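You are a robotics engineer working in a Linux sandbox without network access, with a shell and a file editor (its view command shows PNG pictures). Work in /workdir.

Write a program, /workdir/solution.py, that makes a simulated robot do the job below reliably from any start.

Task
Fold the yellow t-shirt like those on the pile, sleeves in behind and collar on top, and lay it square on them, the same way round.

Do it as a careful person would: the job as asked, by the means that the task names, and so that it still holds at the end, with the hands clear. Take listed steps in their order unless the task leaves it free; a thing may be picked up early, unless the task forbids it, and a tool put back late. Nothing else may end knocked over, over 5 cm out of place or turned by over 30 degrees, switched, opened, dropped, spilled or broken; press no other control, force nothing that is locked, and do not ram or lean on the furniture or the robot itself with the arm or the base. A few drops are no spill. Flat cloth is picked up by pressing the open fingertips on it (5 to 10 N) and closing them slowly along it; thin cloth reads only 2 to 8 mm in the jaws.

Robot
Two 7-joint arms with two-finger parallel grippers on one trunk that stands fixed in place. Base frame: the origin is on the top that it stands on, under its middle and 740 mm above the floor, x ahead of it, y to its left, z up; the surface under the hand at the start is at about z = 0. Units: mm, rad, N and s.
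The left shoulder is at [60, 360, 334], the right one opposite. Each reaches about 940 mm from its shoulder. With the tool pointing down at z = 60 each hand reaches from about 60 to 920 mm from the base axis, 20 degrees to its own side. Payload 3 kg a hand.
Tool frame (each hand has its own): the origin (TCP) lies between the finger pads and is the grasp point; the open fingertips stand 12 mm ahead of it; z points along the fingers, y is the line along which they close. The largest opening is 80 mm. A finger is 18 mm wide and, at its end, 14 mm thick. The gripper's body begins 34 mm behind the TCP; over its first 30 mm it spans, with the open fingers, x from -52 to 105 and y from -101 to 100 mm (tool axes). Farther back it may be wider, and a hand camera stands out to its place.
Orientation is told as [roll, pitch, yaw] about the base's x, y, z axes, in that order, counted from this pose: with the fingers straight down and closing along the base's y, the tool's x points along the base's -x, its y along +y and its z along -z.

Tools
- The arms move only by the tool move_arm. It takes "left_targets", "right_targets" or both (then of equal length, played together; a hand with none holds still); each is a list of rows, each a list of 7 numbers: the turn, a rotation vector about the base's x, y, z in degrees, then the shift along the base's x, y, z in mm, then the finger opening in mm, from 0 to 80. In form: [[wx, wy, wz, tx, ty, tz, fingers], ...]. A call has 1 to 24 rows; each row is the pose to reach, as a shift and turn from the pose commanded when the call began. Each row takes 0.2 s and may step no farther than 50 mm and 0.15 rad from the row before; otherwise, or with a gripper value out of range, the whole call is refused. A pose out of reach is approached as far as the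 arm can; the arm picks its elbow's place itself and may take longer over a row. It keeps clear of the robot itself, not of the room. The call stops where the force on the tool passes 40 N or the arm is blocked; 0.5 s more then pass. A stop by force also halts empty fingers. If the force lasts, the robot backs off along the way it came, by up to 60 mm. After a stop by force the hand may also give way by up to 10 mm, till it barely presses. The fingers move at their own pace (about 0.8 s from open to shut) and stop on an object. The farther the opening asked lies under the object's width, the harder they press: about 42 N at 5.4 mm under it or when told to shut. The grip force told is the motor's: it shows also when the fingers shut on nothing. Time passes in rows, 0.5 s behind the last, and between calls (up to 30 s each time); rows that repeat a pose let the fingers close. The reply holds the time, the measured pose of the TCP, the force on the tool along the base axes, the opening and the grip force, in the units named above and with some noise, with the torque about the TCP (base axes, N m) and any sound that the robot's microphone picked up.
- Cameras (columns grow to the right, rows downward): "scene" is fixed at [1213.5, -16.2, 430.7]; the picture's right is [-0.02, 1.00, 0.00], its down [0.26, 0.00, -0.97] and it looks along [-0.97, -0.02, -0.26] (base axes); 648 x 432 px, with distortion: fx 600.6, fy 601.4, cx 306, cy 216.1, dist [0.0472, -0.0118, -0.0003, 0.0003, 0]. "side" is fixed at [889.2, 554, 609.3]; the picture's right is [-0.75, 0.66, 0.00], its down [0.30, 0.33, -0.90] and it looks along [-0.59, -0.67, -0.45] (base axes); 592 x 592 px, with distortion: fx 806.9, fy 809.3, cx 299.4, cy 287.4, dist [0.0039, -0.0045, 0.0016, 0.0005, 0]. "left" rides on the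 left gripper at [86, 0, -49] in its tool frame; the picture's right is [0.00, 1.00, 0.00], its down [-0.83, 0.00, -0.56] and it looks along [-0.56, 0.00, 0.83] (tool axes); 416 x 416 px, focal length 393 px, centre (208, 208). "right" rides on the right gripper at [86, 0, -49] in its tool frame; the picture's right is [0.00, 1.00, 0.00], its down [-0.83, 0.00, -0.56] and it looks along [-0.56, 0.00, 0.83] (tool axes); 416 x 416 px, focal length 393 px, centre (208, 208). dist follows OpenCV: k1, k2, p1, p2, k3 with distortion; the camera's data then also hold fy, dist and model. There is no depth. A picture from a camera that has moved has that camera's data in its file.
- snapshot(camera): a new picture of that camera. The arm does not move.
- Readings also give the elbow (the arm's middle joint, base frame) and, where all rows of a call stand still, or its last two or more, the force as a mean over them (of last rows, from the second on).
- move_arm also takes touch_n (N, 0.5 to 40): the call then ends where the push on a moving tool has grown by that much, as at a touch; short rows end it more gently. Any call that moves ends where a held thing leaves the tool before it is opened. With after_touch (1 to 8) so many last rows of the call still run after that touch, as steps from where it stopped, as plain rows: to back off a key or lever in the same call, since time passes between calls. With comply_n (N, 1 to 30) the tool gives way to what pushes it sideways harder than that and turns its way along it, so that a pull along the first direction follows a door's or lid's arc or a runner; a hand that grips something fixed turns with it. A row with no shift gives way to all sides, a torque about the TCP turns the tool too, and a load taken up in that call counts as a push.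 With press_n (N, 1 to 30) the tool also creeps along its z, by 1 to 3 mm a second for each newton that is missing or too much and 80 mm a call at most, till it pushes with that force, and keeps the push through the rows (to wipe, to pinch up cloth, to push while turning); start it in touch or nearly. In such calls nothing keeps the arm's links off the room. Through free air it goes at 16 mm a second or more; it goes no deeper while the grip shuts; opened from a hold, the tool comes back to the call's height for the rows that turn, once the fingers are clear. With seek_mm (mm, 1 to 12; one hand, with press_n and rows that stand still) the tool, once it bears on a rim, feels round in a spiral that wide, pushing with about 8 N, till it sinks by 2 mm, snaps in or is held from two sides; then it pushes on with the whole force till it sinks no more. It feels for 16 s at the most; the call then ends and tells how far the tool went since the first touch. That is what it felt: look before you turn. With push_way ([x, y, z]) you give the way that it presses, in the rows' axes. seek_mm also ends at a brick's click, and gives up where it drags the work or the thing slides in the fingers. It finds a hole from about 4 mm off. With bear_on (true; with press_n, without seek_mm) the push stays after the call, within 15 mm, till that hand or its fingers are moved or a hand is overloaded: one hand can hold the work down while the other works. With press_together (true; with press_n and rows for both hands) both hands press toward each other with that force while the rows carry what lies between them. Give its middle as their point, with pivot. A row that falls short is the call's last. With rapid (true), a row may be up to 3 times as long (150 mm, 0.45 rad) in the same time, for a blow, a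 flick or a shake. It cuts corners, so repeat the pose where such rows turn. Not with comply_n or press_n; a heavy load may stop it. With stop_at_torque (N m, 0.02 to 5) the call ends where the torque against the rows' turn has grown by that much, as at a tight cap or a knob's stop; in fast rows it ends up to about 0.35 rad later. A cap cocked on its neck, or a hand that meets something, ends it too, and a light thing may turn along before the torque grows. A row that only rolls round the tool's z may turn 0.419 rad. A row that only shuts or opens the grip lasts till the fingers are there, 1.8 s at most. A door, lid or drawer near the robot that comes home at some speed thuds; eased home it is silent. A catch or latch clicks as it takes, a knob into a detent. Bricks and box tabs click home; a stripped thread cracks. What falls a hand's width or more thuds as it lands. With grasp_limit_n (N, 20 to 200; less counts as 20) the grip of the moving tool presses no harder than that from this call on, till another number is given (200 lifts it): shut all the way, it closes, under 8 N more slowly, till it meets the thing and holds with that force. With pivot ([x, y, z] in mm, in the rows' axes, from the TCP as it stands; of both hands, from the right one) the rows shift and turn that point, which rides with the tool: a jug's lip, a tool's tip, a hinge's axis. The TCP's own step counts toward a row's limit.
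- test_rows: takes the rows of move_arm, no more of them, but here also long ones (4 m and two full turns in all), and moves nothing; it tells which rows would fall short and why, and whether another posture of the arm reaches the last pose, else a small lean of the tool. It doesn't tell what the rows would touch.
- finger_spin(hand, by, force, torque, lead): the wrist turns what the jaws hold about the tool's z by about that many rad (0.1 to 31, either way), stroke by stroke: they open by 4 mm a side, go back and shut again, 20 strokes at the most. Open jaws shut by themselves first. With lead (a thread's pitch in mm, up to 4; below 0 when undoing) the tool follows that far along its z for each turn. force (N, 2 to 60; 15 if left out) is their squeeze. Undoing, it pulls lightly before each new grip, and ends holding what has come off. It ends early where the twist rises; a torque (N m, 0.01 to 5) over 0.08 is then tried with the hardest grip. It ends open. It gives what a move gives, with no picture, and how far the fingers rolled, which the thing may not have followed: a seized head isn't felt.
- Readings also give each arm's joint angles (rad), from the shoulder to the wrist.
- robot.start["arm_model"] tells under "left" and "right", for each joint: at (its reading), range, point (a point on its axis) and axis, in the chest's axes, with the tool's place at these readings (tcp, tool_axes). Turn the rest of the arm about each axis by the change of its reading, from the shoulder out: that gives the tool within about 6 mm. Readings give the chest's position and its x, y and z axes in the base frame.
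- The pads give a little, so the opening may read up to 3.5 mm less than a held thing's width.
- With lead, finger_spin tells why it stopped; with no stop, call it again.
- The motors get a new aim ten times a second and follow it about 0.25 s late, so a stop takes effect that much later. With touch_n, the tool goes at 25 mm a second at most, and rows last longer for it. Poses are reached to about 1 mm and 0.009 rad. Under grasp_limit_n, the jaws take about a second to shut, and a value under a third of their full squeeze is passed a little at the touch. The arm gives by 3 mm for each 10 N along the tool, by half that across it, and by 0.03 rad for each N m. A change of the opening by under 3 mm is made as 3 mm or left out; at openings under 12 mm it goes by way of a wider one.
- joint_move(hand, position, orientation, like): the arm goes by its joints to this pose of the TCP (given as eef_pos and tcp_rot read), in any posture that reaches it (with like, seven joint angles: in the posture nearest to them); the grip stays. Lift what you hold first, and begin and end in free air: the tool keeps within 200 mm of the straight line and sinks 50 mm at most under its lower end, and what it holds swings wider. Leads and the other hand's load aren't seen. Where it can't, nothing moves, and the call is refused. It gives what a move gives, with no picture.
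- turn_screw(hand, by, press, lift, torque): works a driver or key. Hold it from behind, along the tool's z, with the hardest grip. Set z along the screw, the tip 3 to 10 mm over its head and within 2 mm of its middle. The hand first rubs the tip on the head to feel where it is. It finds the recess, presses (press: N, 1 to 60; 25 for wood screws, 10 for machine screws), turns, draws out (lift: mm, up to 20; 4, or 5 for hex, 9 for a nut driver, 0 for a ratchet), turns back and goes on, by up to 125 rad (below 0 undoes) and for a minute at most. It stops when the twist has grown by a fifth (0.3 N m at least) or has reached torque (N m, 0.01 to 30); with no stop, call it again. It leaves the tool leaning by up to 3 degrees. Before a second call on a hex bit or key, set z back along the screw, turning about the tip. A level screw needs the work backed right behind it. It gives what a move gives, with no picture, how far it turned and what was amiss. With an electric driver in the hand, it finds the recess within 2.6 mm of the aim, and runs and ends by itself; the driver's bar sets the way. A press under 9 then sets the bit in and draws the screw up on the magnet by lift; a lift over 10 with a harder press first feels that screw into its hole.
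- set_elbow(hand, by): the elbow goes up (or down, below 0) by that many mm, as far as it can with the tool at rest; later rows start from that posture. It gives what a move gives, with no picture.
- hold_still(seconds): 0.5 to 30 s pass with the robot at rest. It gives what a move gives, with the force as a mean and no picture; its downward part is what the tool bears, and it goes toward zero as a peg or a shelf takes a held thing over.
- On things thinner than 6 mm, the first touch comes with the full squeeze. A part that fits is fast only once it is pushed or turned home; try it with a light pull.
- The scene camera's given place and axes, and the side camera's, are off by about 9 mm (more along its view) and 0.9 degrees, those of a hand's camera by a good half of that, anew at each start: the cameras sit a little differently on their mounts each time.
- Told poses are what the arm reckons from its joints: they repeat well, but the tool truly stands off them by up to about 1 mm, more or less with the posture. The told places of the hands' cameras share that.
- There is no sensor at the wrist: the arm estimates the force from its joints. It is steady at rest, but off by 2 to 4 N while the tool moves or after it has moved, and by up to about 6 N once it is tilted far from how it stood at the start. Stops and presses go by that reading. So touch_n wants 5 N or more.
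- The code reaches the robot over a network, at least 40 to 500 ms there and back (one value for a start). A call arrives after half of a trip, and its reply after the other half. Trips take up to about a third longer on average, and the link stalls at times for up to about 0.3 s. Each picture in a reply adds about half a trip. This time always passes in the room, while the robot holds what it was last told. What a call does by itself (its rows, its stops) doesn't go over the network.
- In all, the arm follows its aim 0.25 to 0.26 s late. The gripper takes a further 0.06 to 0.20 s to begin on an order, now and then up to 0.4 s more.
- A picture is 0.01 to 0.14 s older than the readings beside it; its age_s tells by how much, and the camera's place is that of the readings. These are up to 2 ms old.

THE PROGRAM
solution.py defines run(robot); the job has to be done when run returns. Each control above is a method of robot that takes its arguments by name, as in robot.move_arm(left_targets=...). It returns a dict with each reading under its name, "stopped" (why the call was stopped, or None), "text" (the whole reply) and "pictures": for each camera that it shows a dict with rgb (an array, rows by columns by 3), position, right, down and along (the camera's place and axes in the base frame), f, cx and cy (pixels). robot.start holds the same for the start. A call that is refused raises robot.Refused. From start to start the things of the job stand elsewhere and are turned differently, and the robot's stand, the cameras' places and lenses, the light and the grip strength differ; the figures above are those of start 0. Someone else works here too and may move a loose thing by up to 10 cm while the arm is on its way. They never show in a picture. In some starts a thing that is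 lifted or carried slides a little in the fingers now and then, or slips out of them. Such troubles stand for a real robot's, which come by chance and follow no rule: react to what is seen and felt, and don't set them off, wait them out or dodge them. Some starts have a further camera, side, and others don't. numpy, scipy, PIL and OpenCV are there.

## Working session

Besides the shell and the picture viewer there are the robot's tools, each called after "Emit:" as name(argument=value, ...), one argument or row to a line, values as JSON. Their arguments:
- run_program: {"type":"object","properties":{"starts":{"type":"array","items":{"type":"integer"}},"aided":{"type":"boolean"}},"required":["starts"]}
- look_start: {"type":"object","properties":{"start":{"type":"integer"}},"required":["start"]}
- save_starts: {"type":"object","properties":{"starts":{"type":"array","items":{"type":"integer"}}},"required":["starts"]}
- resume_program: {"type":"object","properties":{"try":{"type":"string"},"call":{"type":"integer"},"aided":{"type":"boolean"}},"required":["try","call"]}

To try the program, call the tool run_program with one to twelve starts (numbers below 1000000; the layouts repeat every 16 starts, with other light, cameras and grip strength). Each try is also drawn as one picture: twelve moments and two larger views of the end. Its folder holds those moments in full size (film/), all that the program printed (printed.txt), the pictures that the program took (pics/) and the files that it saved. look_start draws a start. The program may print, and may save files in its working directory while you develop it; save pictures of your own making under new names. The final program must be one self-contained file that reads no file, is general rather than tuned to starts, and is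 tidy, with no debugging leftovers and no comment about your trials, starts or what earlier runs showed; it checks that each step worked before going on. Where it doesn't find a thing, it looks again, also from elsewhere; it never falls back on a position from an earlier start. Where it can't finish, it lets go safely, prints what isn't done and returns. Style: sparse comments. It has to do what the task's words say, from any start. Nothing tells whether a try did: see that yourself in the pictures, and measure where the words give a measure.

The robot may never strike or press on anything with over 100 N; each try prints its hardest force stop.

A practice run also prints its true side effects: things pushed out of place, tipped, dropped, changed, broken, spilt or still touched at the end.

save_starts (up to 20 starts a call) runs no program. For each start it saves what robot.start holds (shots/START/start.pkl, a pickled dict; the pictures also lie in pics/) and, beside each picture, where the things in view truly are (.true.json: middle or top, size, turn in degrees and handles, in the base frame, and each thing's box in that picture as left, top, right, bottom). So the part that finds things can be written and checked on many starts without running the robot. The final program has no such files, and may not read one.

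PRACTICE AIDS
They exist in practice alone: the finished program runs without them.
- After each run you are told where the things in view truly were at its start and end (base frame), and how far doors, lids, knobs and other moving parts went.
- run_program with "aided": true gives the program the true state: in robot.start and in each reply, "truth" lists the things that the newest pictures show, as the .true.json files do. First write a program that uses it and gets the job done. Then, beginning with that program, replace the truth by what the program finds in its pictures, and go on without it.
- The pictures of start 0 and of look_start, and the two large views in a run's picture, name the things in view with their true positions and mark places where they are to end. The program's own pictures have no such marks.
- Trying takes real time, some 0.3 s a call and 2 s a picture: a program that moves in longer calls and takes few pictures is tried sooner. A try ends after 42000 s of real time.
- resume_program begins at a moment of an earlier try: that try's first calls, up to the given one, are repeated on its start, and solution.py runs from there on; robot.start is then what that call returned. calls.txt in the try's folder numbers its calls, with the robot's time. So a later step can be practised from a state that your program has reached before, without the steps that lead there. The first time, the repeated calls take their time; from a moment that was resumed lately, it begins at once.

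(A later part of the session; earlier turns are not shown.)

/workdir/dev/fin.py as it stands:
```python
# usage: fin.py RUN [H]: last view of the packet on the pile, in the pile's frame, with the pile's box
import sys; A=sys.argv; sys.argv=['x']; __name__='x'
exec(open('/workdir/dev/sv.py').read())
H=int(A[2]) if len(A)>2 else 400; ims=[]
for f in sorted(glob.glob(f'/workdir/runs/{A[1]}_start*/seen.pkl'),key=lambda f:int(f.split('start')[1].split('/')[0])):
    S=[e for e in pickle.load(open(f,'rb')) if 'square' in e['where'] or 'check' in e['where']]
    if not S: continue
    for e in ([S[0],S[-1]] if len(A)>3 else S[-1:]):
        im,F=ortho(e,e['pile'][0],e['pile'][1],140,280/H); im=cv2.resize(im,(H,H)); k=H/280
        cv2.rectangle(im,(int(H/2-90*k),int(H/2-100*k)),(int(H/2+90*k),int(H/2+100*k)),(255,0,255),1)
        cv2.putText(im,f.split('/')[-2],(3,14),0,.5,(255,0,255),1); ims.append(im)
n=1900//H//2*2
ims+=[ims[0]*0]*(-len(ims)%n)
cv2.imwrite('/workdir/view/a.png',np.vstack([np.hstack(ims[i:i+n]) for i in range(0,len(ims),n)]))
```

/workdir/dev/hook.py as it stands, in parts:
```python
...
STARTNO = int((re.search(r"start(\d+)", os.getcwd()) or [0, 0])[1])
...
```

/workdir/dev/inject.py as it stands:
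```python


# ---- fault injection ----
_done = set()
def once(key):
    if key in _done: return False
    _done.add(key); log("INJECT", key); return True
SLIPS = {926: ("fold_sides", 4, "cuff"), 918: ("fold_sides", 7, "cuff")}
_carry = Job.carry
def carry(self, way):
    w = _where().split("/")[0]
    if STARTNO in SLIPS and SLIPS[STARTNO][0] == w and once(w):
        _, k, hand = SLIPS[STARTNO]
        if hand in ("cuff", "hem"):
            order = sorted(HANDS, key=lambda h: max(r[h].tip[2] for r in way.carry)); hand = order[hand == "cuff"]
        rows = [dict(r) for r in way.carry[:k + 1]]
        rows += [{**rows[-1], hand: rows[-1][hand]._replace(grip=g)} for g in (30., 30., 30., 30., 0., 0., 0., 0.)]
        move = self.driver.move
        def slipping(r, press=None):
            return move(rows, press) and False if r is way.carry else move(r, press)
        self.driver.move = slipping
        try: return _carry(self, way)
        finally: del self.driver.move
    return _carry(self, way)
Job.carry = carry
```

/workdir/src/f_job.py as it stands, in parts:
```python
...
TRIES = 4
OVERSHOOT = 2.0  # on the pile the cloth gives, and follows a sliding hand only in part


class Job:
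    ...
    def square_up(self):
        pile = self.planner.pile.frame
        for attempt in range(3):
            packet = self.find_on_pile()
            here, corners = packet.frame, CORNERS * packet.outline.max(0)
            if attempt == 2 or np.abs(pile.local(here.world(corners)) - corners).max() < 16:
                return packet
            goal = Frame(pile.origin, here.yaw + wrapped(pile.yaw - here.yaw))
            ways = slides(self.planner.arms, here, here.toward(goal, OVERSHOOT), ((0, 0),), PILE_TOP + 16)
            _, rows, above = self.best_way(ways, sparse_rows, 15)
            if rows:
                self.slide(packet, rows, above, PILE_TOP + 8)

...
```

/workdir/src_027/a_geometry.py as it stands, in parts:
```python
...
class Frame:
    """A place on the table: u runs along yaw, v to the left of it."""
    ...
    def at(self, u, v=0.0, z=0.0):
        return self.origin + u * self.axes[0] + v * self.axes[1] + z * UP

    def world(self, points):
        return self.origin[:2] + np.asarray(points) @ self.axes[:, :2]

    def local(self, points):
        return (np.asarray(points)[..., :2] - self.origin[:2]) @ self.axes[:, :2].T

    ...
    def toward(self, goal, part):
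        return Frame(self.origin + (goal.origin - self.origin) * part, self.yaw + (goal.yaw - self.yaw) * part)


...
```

View /workdir/view/a.png

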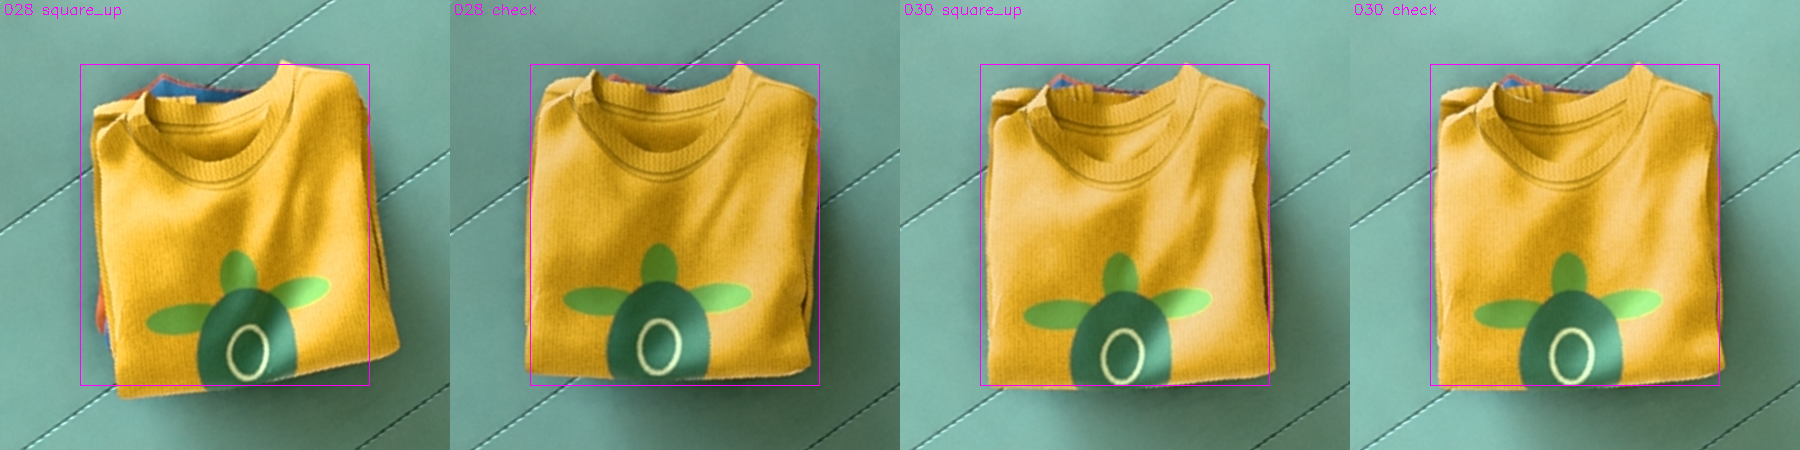

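```bash
cd /workdir && python3 - <<'EOF'
def sub(f,a,b):
    s=open(f).read(); assert s.count(a)==1,(f,a); open(f,'w').write(s.replace(a,b))
f='src/f_job.py'
sub(f,'OVERSHOOT = 2.0  # on the pile the cloth gives, and follows a sliding hand only in part\n','PLAY = 18.0  # how far the packet gives under a hand before it slides on the pile\n')
sub(f,'''            if attempt == 2 or np.abs(pile.local(here.world(corners)) - corners).max() < 16:
''','''            off = np.linalg.norm(pile.local(here.world(corners)) - corners, axis=1).max()
            if attempt == 2 or off < 17:
''')
sub(f,'here.toward(goal, OVERSHOOT)','here.toward(goal, 1 + PLAY / off)')
s=open('dev/inject.py').read()
s=s.replace('SLIPS = {926: ("fold_sides", 4, "cuff"), 918: ("fold_sides", 7, "cuff")}','SLIPS = {926: ("fold_sides", 4, "cuff"), 918: ("fold_sides", 7, "cuff"), 932: ("fold_sides", 2, "cuff"), 933: ("fold_sides", 4, "cuff"), 939: ("fold_sides", 5, "cuff"), 941: ("fold_sides", 3, "cuff")}')
s+='''
OFFS = {948: (20, 16, 0), 950: (-10, -10, 14), 955: (0, -22, 0), 952: (0, 0, -9), 954: (-20, 0, 0), 959: (8, 8, 6)}
_carries = carries
def carries(cloth, pile, misses=0):
    if STARTNO in OFFS:
        u, v, a = OFFS[STARTNO]; pile = Frame(pile.at(u, v), pile.yaw + a)
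    return _carries(cloth, pile, misses)
'''
open('dev/inject.py','w').write(s)
EOF
./mk.sh dev/hook.py dev/inject.py; awk 'length>120' src/*.py
```

```text
(no output)
```

Emit:
run_program(
  starts=[948,950,955,952,954,959,926,918,932,933,939,941],
  aided=true,
)

```text
start 948: the program ran to its end; ended at 347 s after 159 calls; force stops 0; side effects: none; picture: runs/031_start948/film.png
truly, at the start (base frame, mm): yellow t-shirt middle [411.0, -51.0, 2.0], its own corners (two of the hem, then the upper outer ends) [[253.0, -250.0, 2.0], [173.0, 40.0, 3.0], [447.0, 198.0, 3.0], [569.0, -246.0, 3.0]], the middle of its top edge [584.0, -3.0, 2.0], 100% lying open; folded t-shirt middle [279.0, -441.0, 30.0], turned -58.0 degrees; folded t-shirt middle [279.0, -436.0, 10.0], turned -61.0 degrees
truly, at the end (base frame, mm): yellow t-shirt middle [271.0, -445.0, 52.0], its own corners (two of the hem, then the upper outer ends) [[336.0, -361.0, 52.0], [377.0, -421.0, 49.0], [268.0, -411.0, 60.0], [252.0, -430.0, 46.0]], the middle of its top edge [343.0, -398.0, 50.0], 29% lying open; folded t-shirt middle [279.0, -441.0, 30.0], turned -58.0 degrees; folded t-shirt middle [279.0, -436.0, 10.0], turned -61.0 degrees

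start 950: the program ran to its end; ended at 307 s after 168 calls; force stops 0; side effects: none; picture: runs/031_start950/film.png
truly, at the start (base frame, mm): yellow t-shirt middle [431.0, 19.0, 2.0], its own corners (two of the hem, then the upper outer ends) [[265.0, -174.0, 2.0], [197.0, 119.0, 3.0], [477.0, 266.0, 3.0], [581.0, -182.0, 3.0]], the middle of its top edge [606.0, 60.0, 2.0], 100% lying open; folded t-shirt middle [391.0, -388.0, 30.0], turned -77.0 degrees; folded t-shirt middle [395.0, -379.0, 10.0], turned -79.0 degrees
truly, at the end (base frame, mm): yellow t-shirt middle [381.0, -392.0, 52.0], its own corners (two of the hem, then the upper outer ends) [[461.0, -339.0, 43.0], [479.0, -395.0, 48.0], [388.0, -343.0, 54.0], [385.0, -386.0, 46.0]], the middle of its top edge [469.0, -373.0, 49.0], 26% lying open; folded t-shirt middle [391.0, -388.0, 30.0], turned -77.0 degrees; folded t-shirt middle [395.0, -379.0, 10.0], turned -79.0 degrees

start 955: the program ran to its end; ended at 387 s after 189 calls; force stops 0; side effects: none; picture: runs/031_start955/film.png
truly, at the start (base frame, mm): yellow t-shirt middle [297.0, -39.0, 2.0], its own corners (two of the hem, then the upper outer ends) [[112.0, -214.0, 2.0], [75.0, 85.0, 3.0], [369.0, 202.0, 3.0], [425.0, -255.0, 3.0]], the middle of its top edge [475.0, -17.0, 2.0], 100% lying open; folded t-shirt middle [285.0, -442.0, 30.0], turned -62.0 degrees; folded t-shirt middle [286.0, -434.0, 10.0], turned -65.0 degrees
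truly, at the end (base frame, mm): yellow t-shirt middle [277.0, -441.0, 51.0], its own corners (two of the hem, then the upper outer ends) [[350.0, -367.0, 50.0], [388.0, -445.0, 49.0], [285.0, -406.0, 52.0], [246.0, -441.0, 46.0]], the middle of its top edge [350.0, -388.0, 48.0], 30% lying open; folded t-shirt middle [285.0, -442.0, 30.0], turned -62.0 degrees; folded t-shirt middle [286.0, -434.0, 10.0], turned -65.0 degrees

start 952: the program ran to its end; ended at 500 s after 218 calls; force stops 0; side effects: none; picture: runs/031_start952/film.png
truly, at the start (base frame, mm): yellow t-shirt middle [263.0, -52.0, 2.0], its own corners (two of the hem, then the upper outer ends) [[501.0, 38.0, 2.0], [420.0, -252.0, 3.0], [104.0, -246.0, 3.0], [228.0, 197.0, 3.0]], the middle of its top edge [90.0, -3.0, 2.0], 100% lying open; folded t-shirt middle [430.0, 268.0, 30.0], turned 84.0 degrees; folded t-shirt middle [425.0, 264.0, 10.0], turned 81.0 degrees
truly, at the end (base frame, mm): yellow t-shirt middle [438.0, 267.0, 51.0], its own corners (two of the hem, then the upper outer ends) [[335.0, 244.0, 52.0], [342.0, 328.0, 50.0], [420.0, 226.0, 57.0], [434.0, 268.0, 45.0]], the middle of its top edge [349.0, 264.0, 47.0], 29% lying open; folded t-shirt middle [430.0, 268.0, 30.0], turned 84.0 degrees; folded t-shirt middle [425.0, 264.0, 10.0], turned 81.0 degrees

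start 954: the program ran to its end; ended at 480 s after 212 calls; force stops 0; side effects: none; picture: runs/031_start954/film.png
truly, at the start (base frame, mm): yellow t-shirt middle [370.0, -83.0, 2.0], its own corners (two of the hem, then the upper outer ends) [[268.0, -315.0, 2.0], [117.0, -55.0, 3.0], [343.0, 167.0, 3.0], [573.0, -231.0, 3.0]], the middle of its top edge [526.0, 8.0, 2.0], 100% lying open; folded t-shirt middle [253.0, -545.0, 30.0], turned -115.0 degrees; folded t-shirt middle [256.0, -543.0, 10.0], turned -117.0 degrees
truly, at the end (base frame, mm): yellow t-shirt middle [250.0, -542.0, 51.0], its own corners (two of the hem, then the upper outer ends) [[355.0, -549.0, 52.0], [317.0, -617.0, 51.0], [268.0, -511.0, 56.0], [275.0, -536.0, 46.0]], the middle of its top edge [331.0, -569.0, 55.0], 28% lying open; folded t-shirt middle [253.0, -545.0, 30.0], turned -115.0 degrees; folded t-shirt middle [256.0, -543.0, 10.0], turned -117.0 degrees

start 959: the program ran to its end; ended at 412 s after 192 calls; force stops 0; side effects: none; picture: runs/031_start959/film.png
truly, at the start (base frame, mm): yellow t-shirt middle [326.0, -101.0, 2.0], its own corners (two of the hem, then the upper outer ends) [[213.0, -328.0, 2.0], [75.0, -60.0, 3.0], [311.0, 150.0, 3.0], [521.0, -260.0, 3.0]], the middle of its top edge [487.0, -19.0, 2.0], 100% lying open; folded t-shirt middle [344.0, -564.0, 30.0], turned -50.0 degrees; folded t-shirt middle [343.0, -563.0, 10.0], turned -53.0 degrees
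truly, at the end (base frame, mm): yellow t-shirt middle [341.0, -569.0, 52.0], its own corners (two of the hem, then the upper outer ends) [[381.0, -493.0, 51.0], [426.0, -530.0, 49.0], [331.0, -533.0, 57.0], [320.0, -542.0, 48.0]], the middle of its top edge [416.0, -514.0, 43.0], 28% lying open; folded t-shirt middle [344.0, -564.0, 30.0], turned -50.0 degrees; folded t-shirt middle [343.0, -563.0, 10.0], turned -53.0 degrees

start 926: the program ran to its end; ended at 434 s after 215 calls; force stops 0; side effects: none; picture: runs/031_start926/film.png
truly, at the start (base frame, mm): yellow t-shirt middle [380.0, -3.0, 2.0], its own corners (two of the hem, then the upper outer ends) [[139.0, -82.0, 2.0], [234.0, 204.0, 3.0], [549.0, 183.0, 3.0], [404.0, -254.0, 3.0]], the middle of its top edge [551.0, -60.0, 2.0], 100% lying open; folded t-shirt middle [324.0, -410.0, 30.0], turned -66.0 degrees; folded t-shirt middle [326.0, -400.0, 10.0], turned -69.0 degrees
truly, at the end (base frame, mm): yellow t-shirt middle [307.0, -421.0, 53.0], its own corners (two of the hem, then the upper outer ends) [[387.0, -353.0, 50.0], [390.0, -390.0, 57.0], [322.0, -442.0, 63.0], [327.0, -449.0, 50.0]], the middle of its top edge [384.0, -373.0, 54.0], 26% lying open; folded t-shirt middle [324.0, -410.0, 30.0], turned -66.0 degrees; folded t-shirt middle [326.0, -400.0, 10.0], turned -69.0 degrees

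start 918: the program ran to its end; ended at 318 s after 157 calls; force stops 0; side effects: none; picture: runs/031_start918/film.png
truly, at the start (base frame, mm): yellow t-shirt middle [431.0, 19.0, 2.0], its own corners (two of the hem, then the upper outer ends) [[265.0, -174.0, 2.0], [197.0, 119.0, 3.0], [477.0, 266.0, 3.0], [581.0, -182.0, 3.0]], the middle of its top edge [606.0, 60.0, 2.0], 100% lying open; folded t-shirt middle [391.0, -389.0, 30.0], turned -77.0 degrees; folded t-shirt middle [395.0, -379.0, 10.0], turned -79.0 degrees
truly, at the end (base frame, mm): yellow t-shirt middle [378.0, -389.0, 52.0], its own corners (two of the hem, then the upper outer ends) [[464.0, -328.0, 52.0], [483.0, -413.0, 50.0], [384.0, -387.0, 46.0], [356.0, -365.0, 46.0]], the middle of its top edge [467.0, -356.0, 46.0], 29% lying open; folded t-shirt middle [391.0, -389.0, 30.0], turned -77.0 degrees; folded t-shirt middle [395.0, -379.0, 10.0], turned -79.0 degrees

start 932: the program ran to its end; ended at 368 s after 185 calls; force stops 0; side effects: none; picture: runs/031_start932/film.png
truly, at the start (base frame, mm): yellow t-shirt middle [411.0, -51.0, 2.0], its own corners (two of the hem, then the upper outer ends) [[253.0, -250.0, 2.0], [173.0, 40.0, 3.0], [447.0, 198.0, 3.0], [569.0, -246.0, 3.0]], the middle of its top edge [584.0, -3.0, 2.0], 100% lying open; folded t-shirt middle [279.0, -441.0, 30.0], turned -58.0 degrees; folded t-shirt middle [279.0, -436.0, 10.0], turned -61.0 degrees
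truly, at the end (base frame, mm): yellow t-shirt middle [265.0, -446.0, 52.0], its own corners (two of the hem, then the upper outer ends) [[326.0, -364.0, 49.0], [363.0, -432.0, 55.0], [265.0, -405.0, 53.0], [268.0, -424.0, 46.0]], the middle of its top edge [345.0, -401.0, 46.0], 29% lying open; folded t-shirt middle [279.0, -441.0, 30.0], turned -58.0 degrees; folded t-shirt middle [279.0, -436.0, 10.0], turned -61.0 degrees

start 933: the program ran to its end; ended at 461 s after 203 calls; force stops 0; side effects: none; picture: runs/031_start933/film.png
truly, at the start (base frame, mm): yellow t-shirt middle [424.0, -41.0, 2.0], its own corners (two of the hem, then the upper outer ends) [[243.0, -220.0, 2.0], [199.0, 78.0, 3.0], [490.0, 201.0, 3.0], [557.0, -254.0, 3.0]], the middle of its top edge [602.0, -15.0, 2.0], 100% lying open; folded t-shirt middle [316.0, -510.0, 30.0], turned -112.0 degrees; folded t-shirt middle [319.0, -508.0, 10.0], turned -114.0 degrees
truly, at the end (base frame, mm): yellow t-shirt middle [310.0, -508.0, 53.0], its own corners (two of the hem, then the upper outer ends) [[416.0, -508.0, 49.0], [393.0, -548.0, 47.0], [276.0, -499.0, 49.0], [303.0, -482.0, 46.0]], the middle of its top edge [397.0, -528.0, 51.0], 27% lying open; folded t-shirt middle [316.0, -510.0, 30.0], turned -112.0 degrees; folded t-shirt middle [319.0, -508.0, 10.0], turned -114.0 degrees

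start 939: the program ran to its end; ended at 227 s after 107 calls; force stops 0; side effects: none; picture: runs/031_start939/film.png
truly, at the start (base frame, mm): yellow t-shirt middle [297.0, -39.0, 2.0], its own corners (two of the hem, then the upper outer ends) [[112.0, -214.0, 2.0], [75.0, 85.0, 3.0], [369.0, 202.0, 3.0], [425.0, -255.0, 3.0]], the middle of its top edge [475.0, -17.0, 2.0], 100% lying open; folded t-shirt middle [285.0, -442.0, 30.0], turned -62.0 degrees; folded t-shirt middle [286.0, -434.0, 10.0], turned -65.0 degrees
truly, at the end (base frame, mm): yellow t-shirt middle [376.0, -9.0, 6.0], its own corners (two of the hem, then the upper outer ends) [[334.0, -203.0, 16.0], [190.0, -142.0, 12.0], [322.0, 138.0, 12.0], [371.0, 90.0, 9.0]], the middle of its top edge [469.0, 146.0, 2.0], 67% lying open; folded t-shirt middle [285.0, -442.0, 30.0], turned -62.0 degrees; folded t-shirt middle [286.0, -434.0, 10.0], turned -65.0 degrees
Not finished: the shirt has rucked up

start 941: the program ran to its end; ended at 405 s after 196 calls; force stops 0; side effects: none; picture: runs/031_start941/film.png
truly, at the start (base frame, mm): yellow t-shirt middle [369.0, 47.0, 2.0], its own corners (two of the hem, then the upper outer ends) [[206.0, -149.0, 2.0], [133.0, 144.0, 3.0], [411.0, 295.0, 3.0], [522.0, -152.0, 3.0]], the middle of its top edge [543.0, 91.0, 2.0], 100% lying open; folded t-shirt middle [466.0, -354.0, 30.0], turned -125.0 degrees; folded t-shirt middle [467.0, -350.0, 10.0], turned -128.0 degrees
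truly, at the end (base frame, mm): yellow t-shirt middle [463.0, -348.0, 52.0], its own corners (two of the hem, then the upper outer ends) [[554.0, -379.0, 51.0], [509.0, -427.0, 49.0], [495.0, -340.0, 59.0], [479.0, -335.0, 46.0]], the middle of its top edge [541.0, -404.0, 48.0], 29% lying open; folded t-shirt middle [467.0, -354.0, 30.0], turned -125.0 degrees; folded t-shirt middle [467.0, -350.0, 10.0], turned -128.0 degrees
```

```bash
cd /workdir && for s in 948 950 955 952 954 959 926 918 932 933 939 941; do echo "== $s"; awk '/square_up|check/{f=1} f' runs/031_start$s/log.txt | grep "PACKET\|HEIGHT" | sed 's/PACKET \[[^]]*\] [-0-9.]* //' | tr '\n' ' '; echo; grep "INJECT\|PERFORMED\|STOP" runs/031_start$s/log.txt | cut -c1-40 | tr '\n' ' '; echo; done; python3 dev/fin.py 031 450; cp view/a.png view/b.png; python3 dev/sv.py 031 926,932,933,939,941,952,954 fold_ 240
```

```text
== 948
[197. 179.] rel pile [19. 17.] -1.7 HEIGHT [(34.0, 0.27)] [188. 190.] rel pile [-0.  1.] 0.6 HEIGHT [(34.0, 0.28)] [192. 188.] rel pile [-1.  3.] -0.7 HEIGHT [(30.0, 0.29)] 
PERFORMED True PERFORMED True PERFORMED True PERFORMED True 
== 950
[192. 175.] rel pile [-14.  -9.] 15.6 HEIGHT [(34.0, 0.26)] [192. 174.] rel pile [-1. -1.] 1.8 HEIGHT [(40.0, 0.26)] [193. 176.] rel pile [-2. -1.] 2.5 HEIGHT [(32.0, 0.26)] 
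PERFORMED True PERFORMED True PERFORMED True PERFORMED True 
== 955
[190. 183.] rel pile [ -6. -20.] 2.6 HEIGHT [(38.0, 0.28)] [187. 196.] rel pile [1. 4.] -1.0 HEIGHT [(37.0, 0.29)] [191. 195.] rel pile [-0.  3.] -0.4 HEIGHT [(33.0, 0.3)] 
PERFORMED True PERFORMED True PERFORMED True PERFORMED True 
== 952
[192. 181.] rel pile [-5. -0.] -6.8 HEIGHT [(36.0, 0.28)] [190. 185.] rel pile [ 1. -2.] 1.4 HEIGHT [(38.0, 0.29)] [191. 186.] rel pile [ 1. -2.] 1.4 HEIGHT [(31.0, 0.29)] 
PERFORMED True PERFORMED False PERFORMED True PERFORMED True PERFORMED True 
== 954
[188. 188.] rel pile [-20.  -1.] -1.5 HEIGHT [(35.0, 0.28)] [187. 188.] rel pile [4. 1.] -1.0 HEIGHT [(35.0, 0.27)] [190. 187.] rel pile [4. 0.] -0.9 HEIGHT [(29.0, 0.28)] 
PERFORMED True PERFORMED False PERFORMED True PERFORMED True PERFORMED True 
== 959
[194. 180.] rel pile [ 5. 12.] 5.0 HEIGHT [(38.0, 0.27)] [196. 182.] rel pile [ 2. -1.] 0.2 HEIGHT [(38.0, 0.27)] [197. 183.] rel pile [ 3. -1.] 0.8 HEIGHT [(31.0, 0.28)] 
PERFORMED True PERFORMED True PERFORMED True PERFORMED True 
== 926
[190. 189.] rel pile [-9. -0.] -1.4 HEIGHT [(41.0, 0.26)] [190. 186.] rel pile [-10.   3.] 0.3 HEIGHT [(35.0, 0.26)] 
INJECT fold_sides PERFORMED False PERFORMED True PERFORMED True PERFORMED True PERFORMED False PERFORMED True 
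== 918
[200. 193.] rel pile [ 1. -1.] -2.4 HEIGHT [(34.0, 0.29)] [198. 192.] rel pile [-1.  0.] -1.5 HEIGHT [(30.0, 0.29)] 
INJECT fold_sides PERFORMED True PERFORMED True PERFORMED True PERFORMED True 
== 932
[198. 190.] rel pile [-6.  3.] -2.9 HEIGHT [(31.0, 0.29)] [197. 189.] rel pile [-4.  5.] -0.6 HEIGHT [(31.0, 0.29)] 
INJECT fold_sides PERFORMED False PERFORMED True PERFORMED True PERFORMED True PERFORMED True 
== 933
[187. 193.] rel pile [-12.  -4.] -4.2 HEIGHT [(39.0, 0.26)] [186. 190.] rel pile [ 1. -1.] -0.3 HEIGHT [(40.0, 0.26)] [189. 189.] rel pile [ 2. -0.] 0.6 HEIGHT [(32.0, 0.27)] 
INJECT fold_sides PERFORMED False PERFORMED True PERFORMED True PERFORMED True PERFORMED False PERFORMED True 
== 939

INJECT fold_sides PERFORMED False PERFORMED True 
== 941
[193. 181.] rel pile [ 1. -0.] -3.1 HEIGHT [(34.0, 0.28)] [195. 181.] rel pile [1. 1.] -2.8 HEIGHT [(29.0, 0.29)] 
INJECT fold_sides PERFORMED False PERFORMED True PERFORMED True PERFORMED True PERFORMED True 
```

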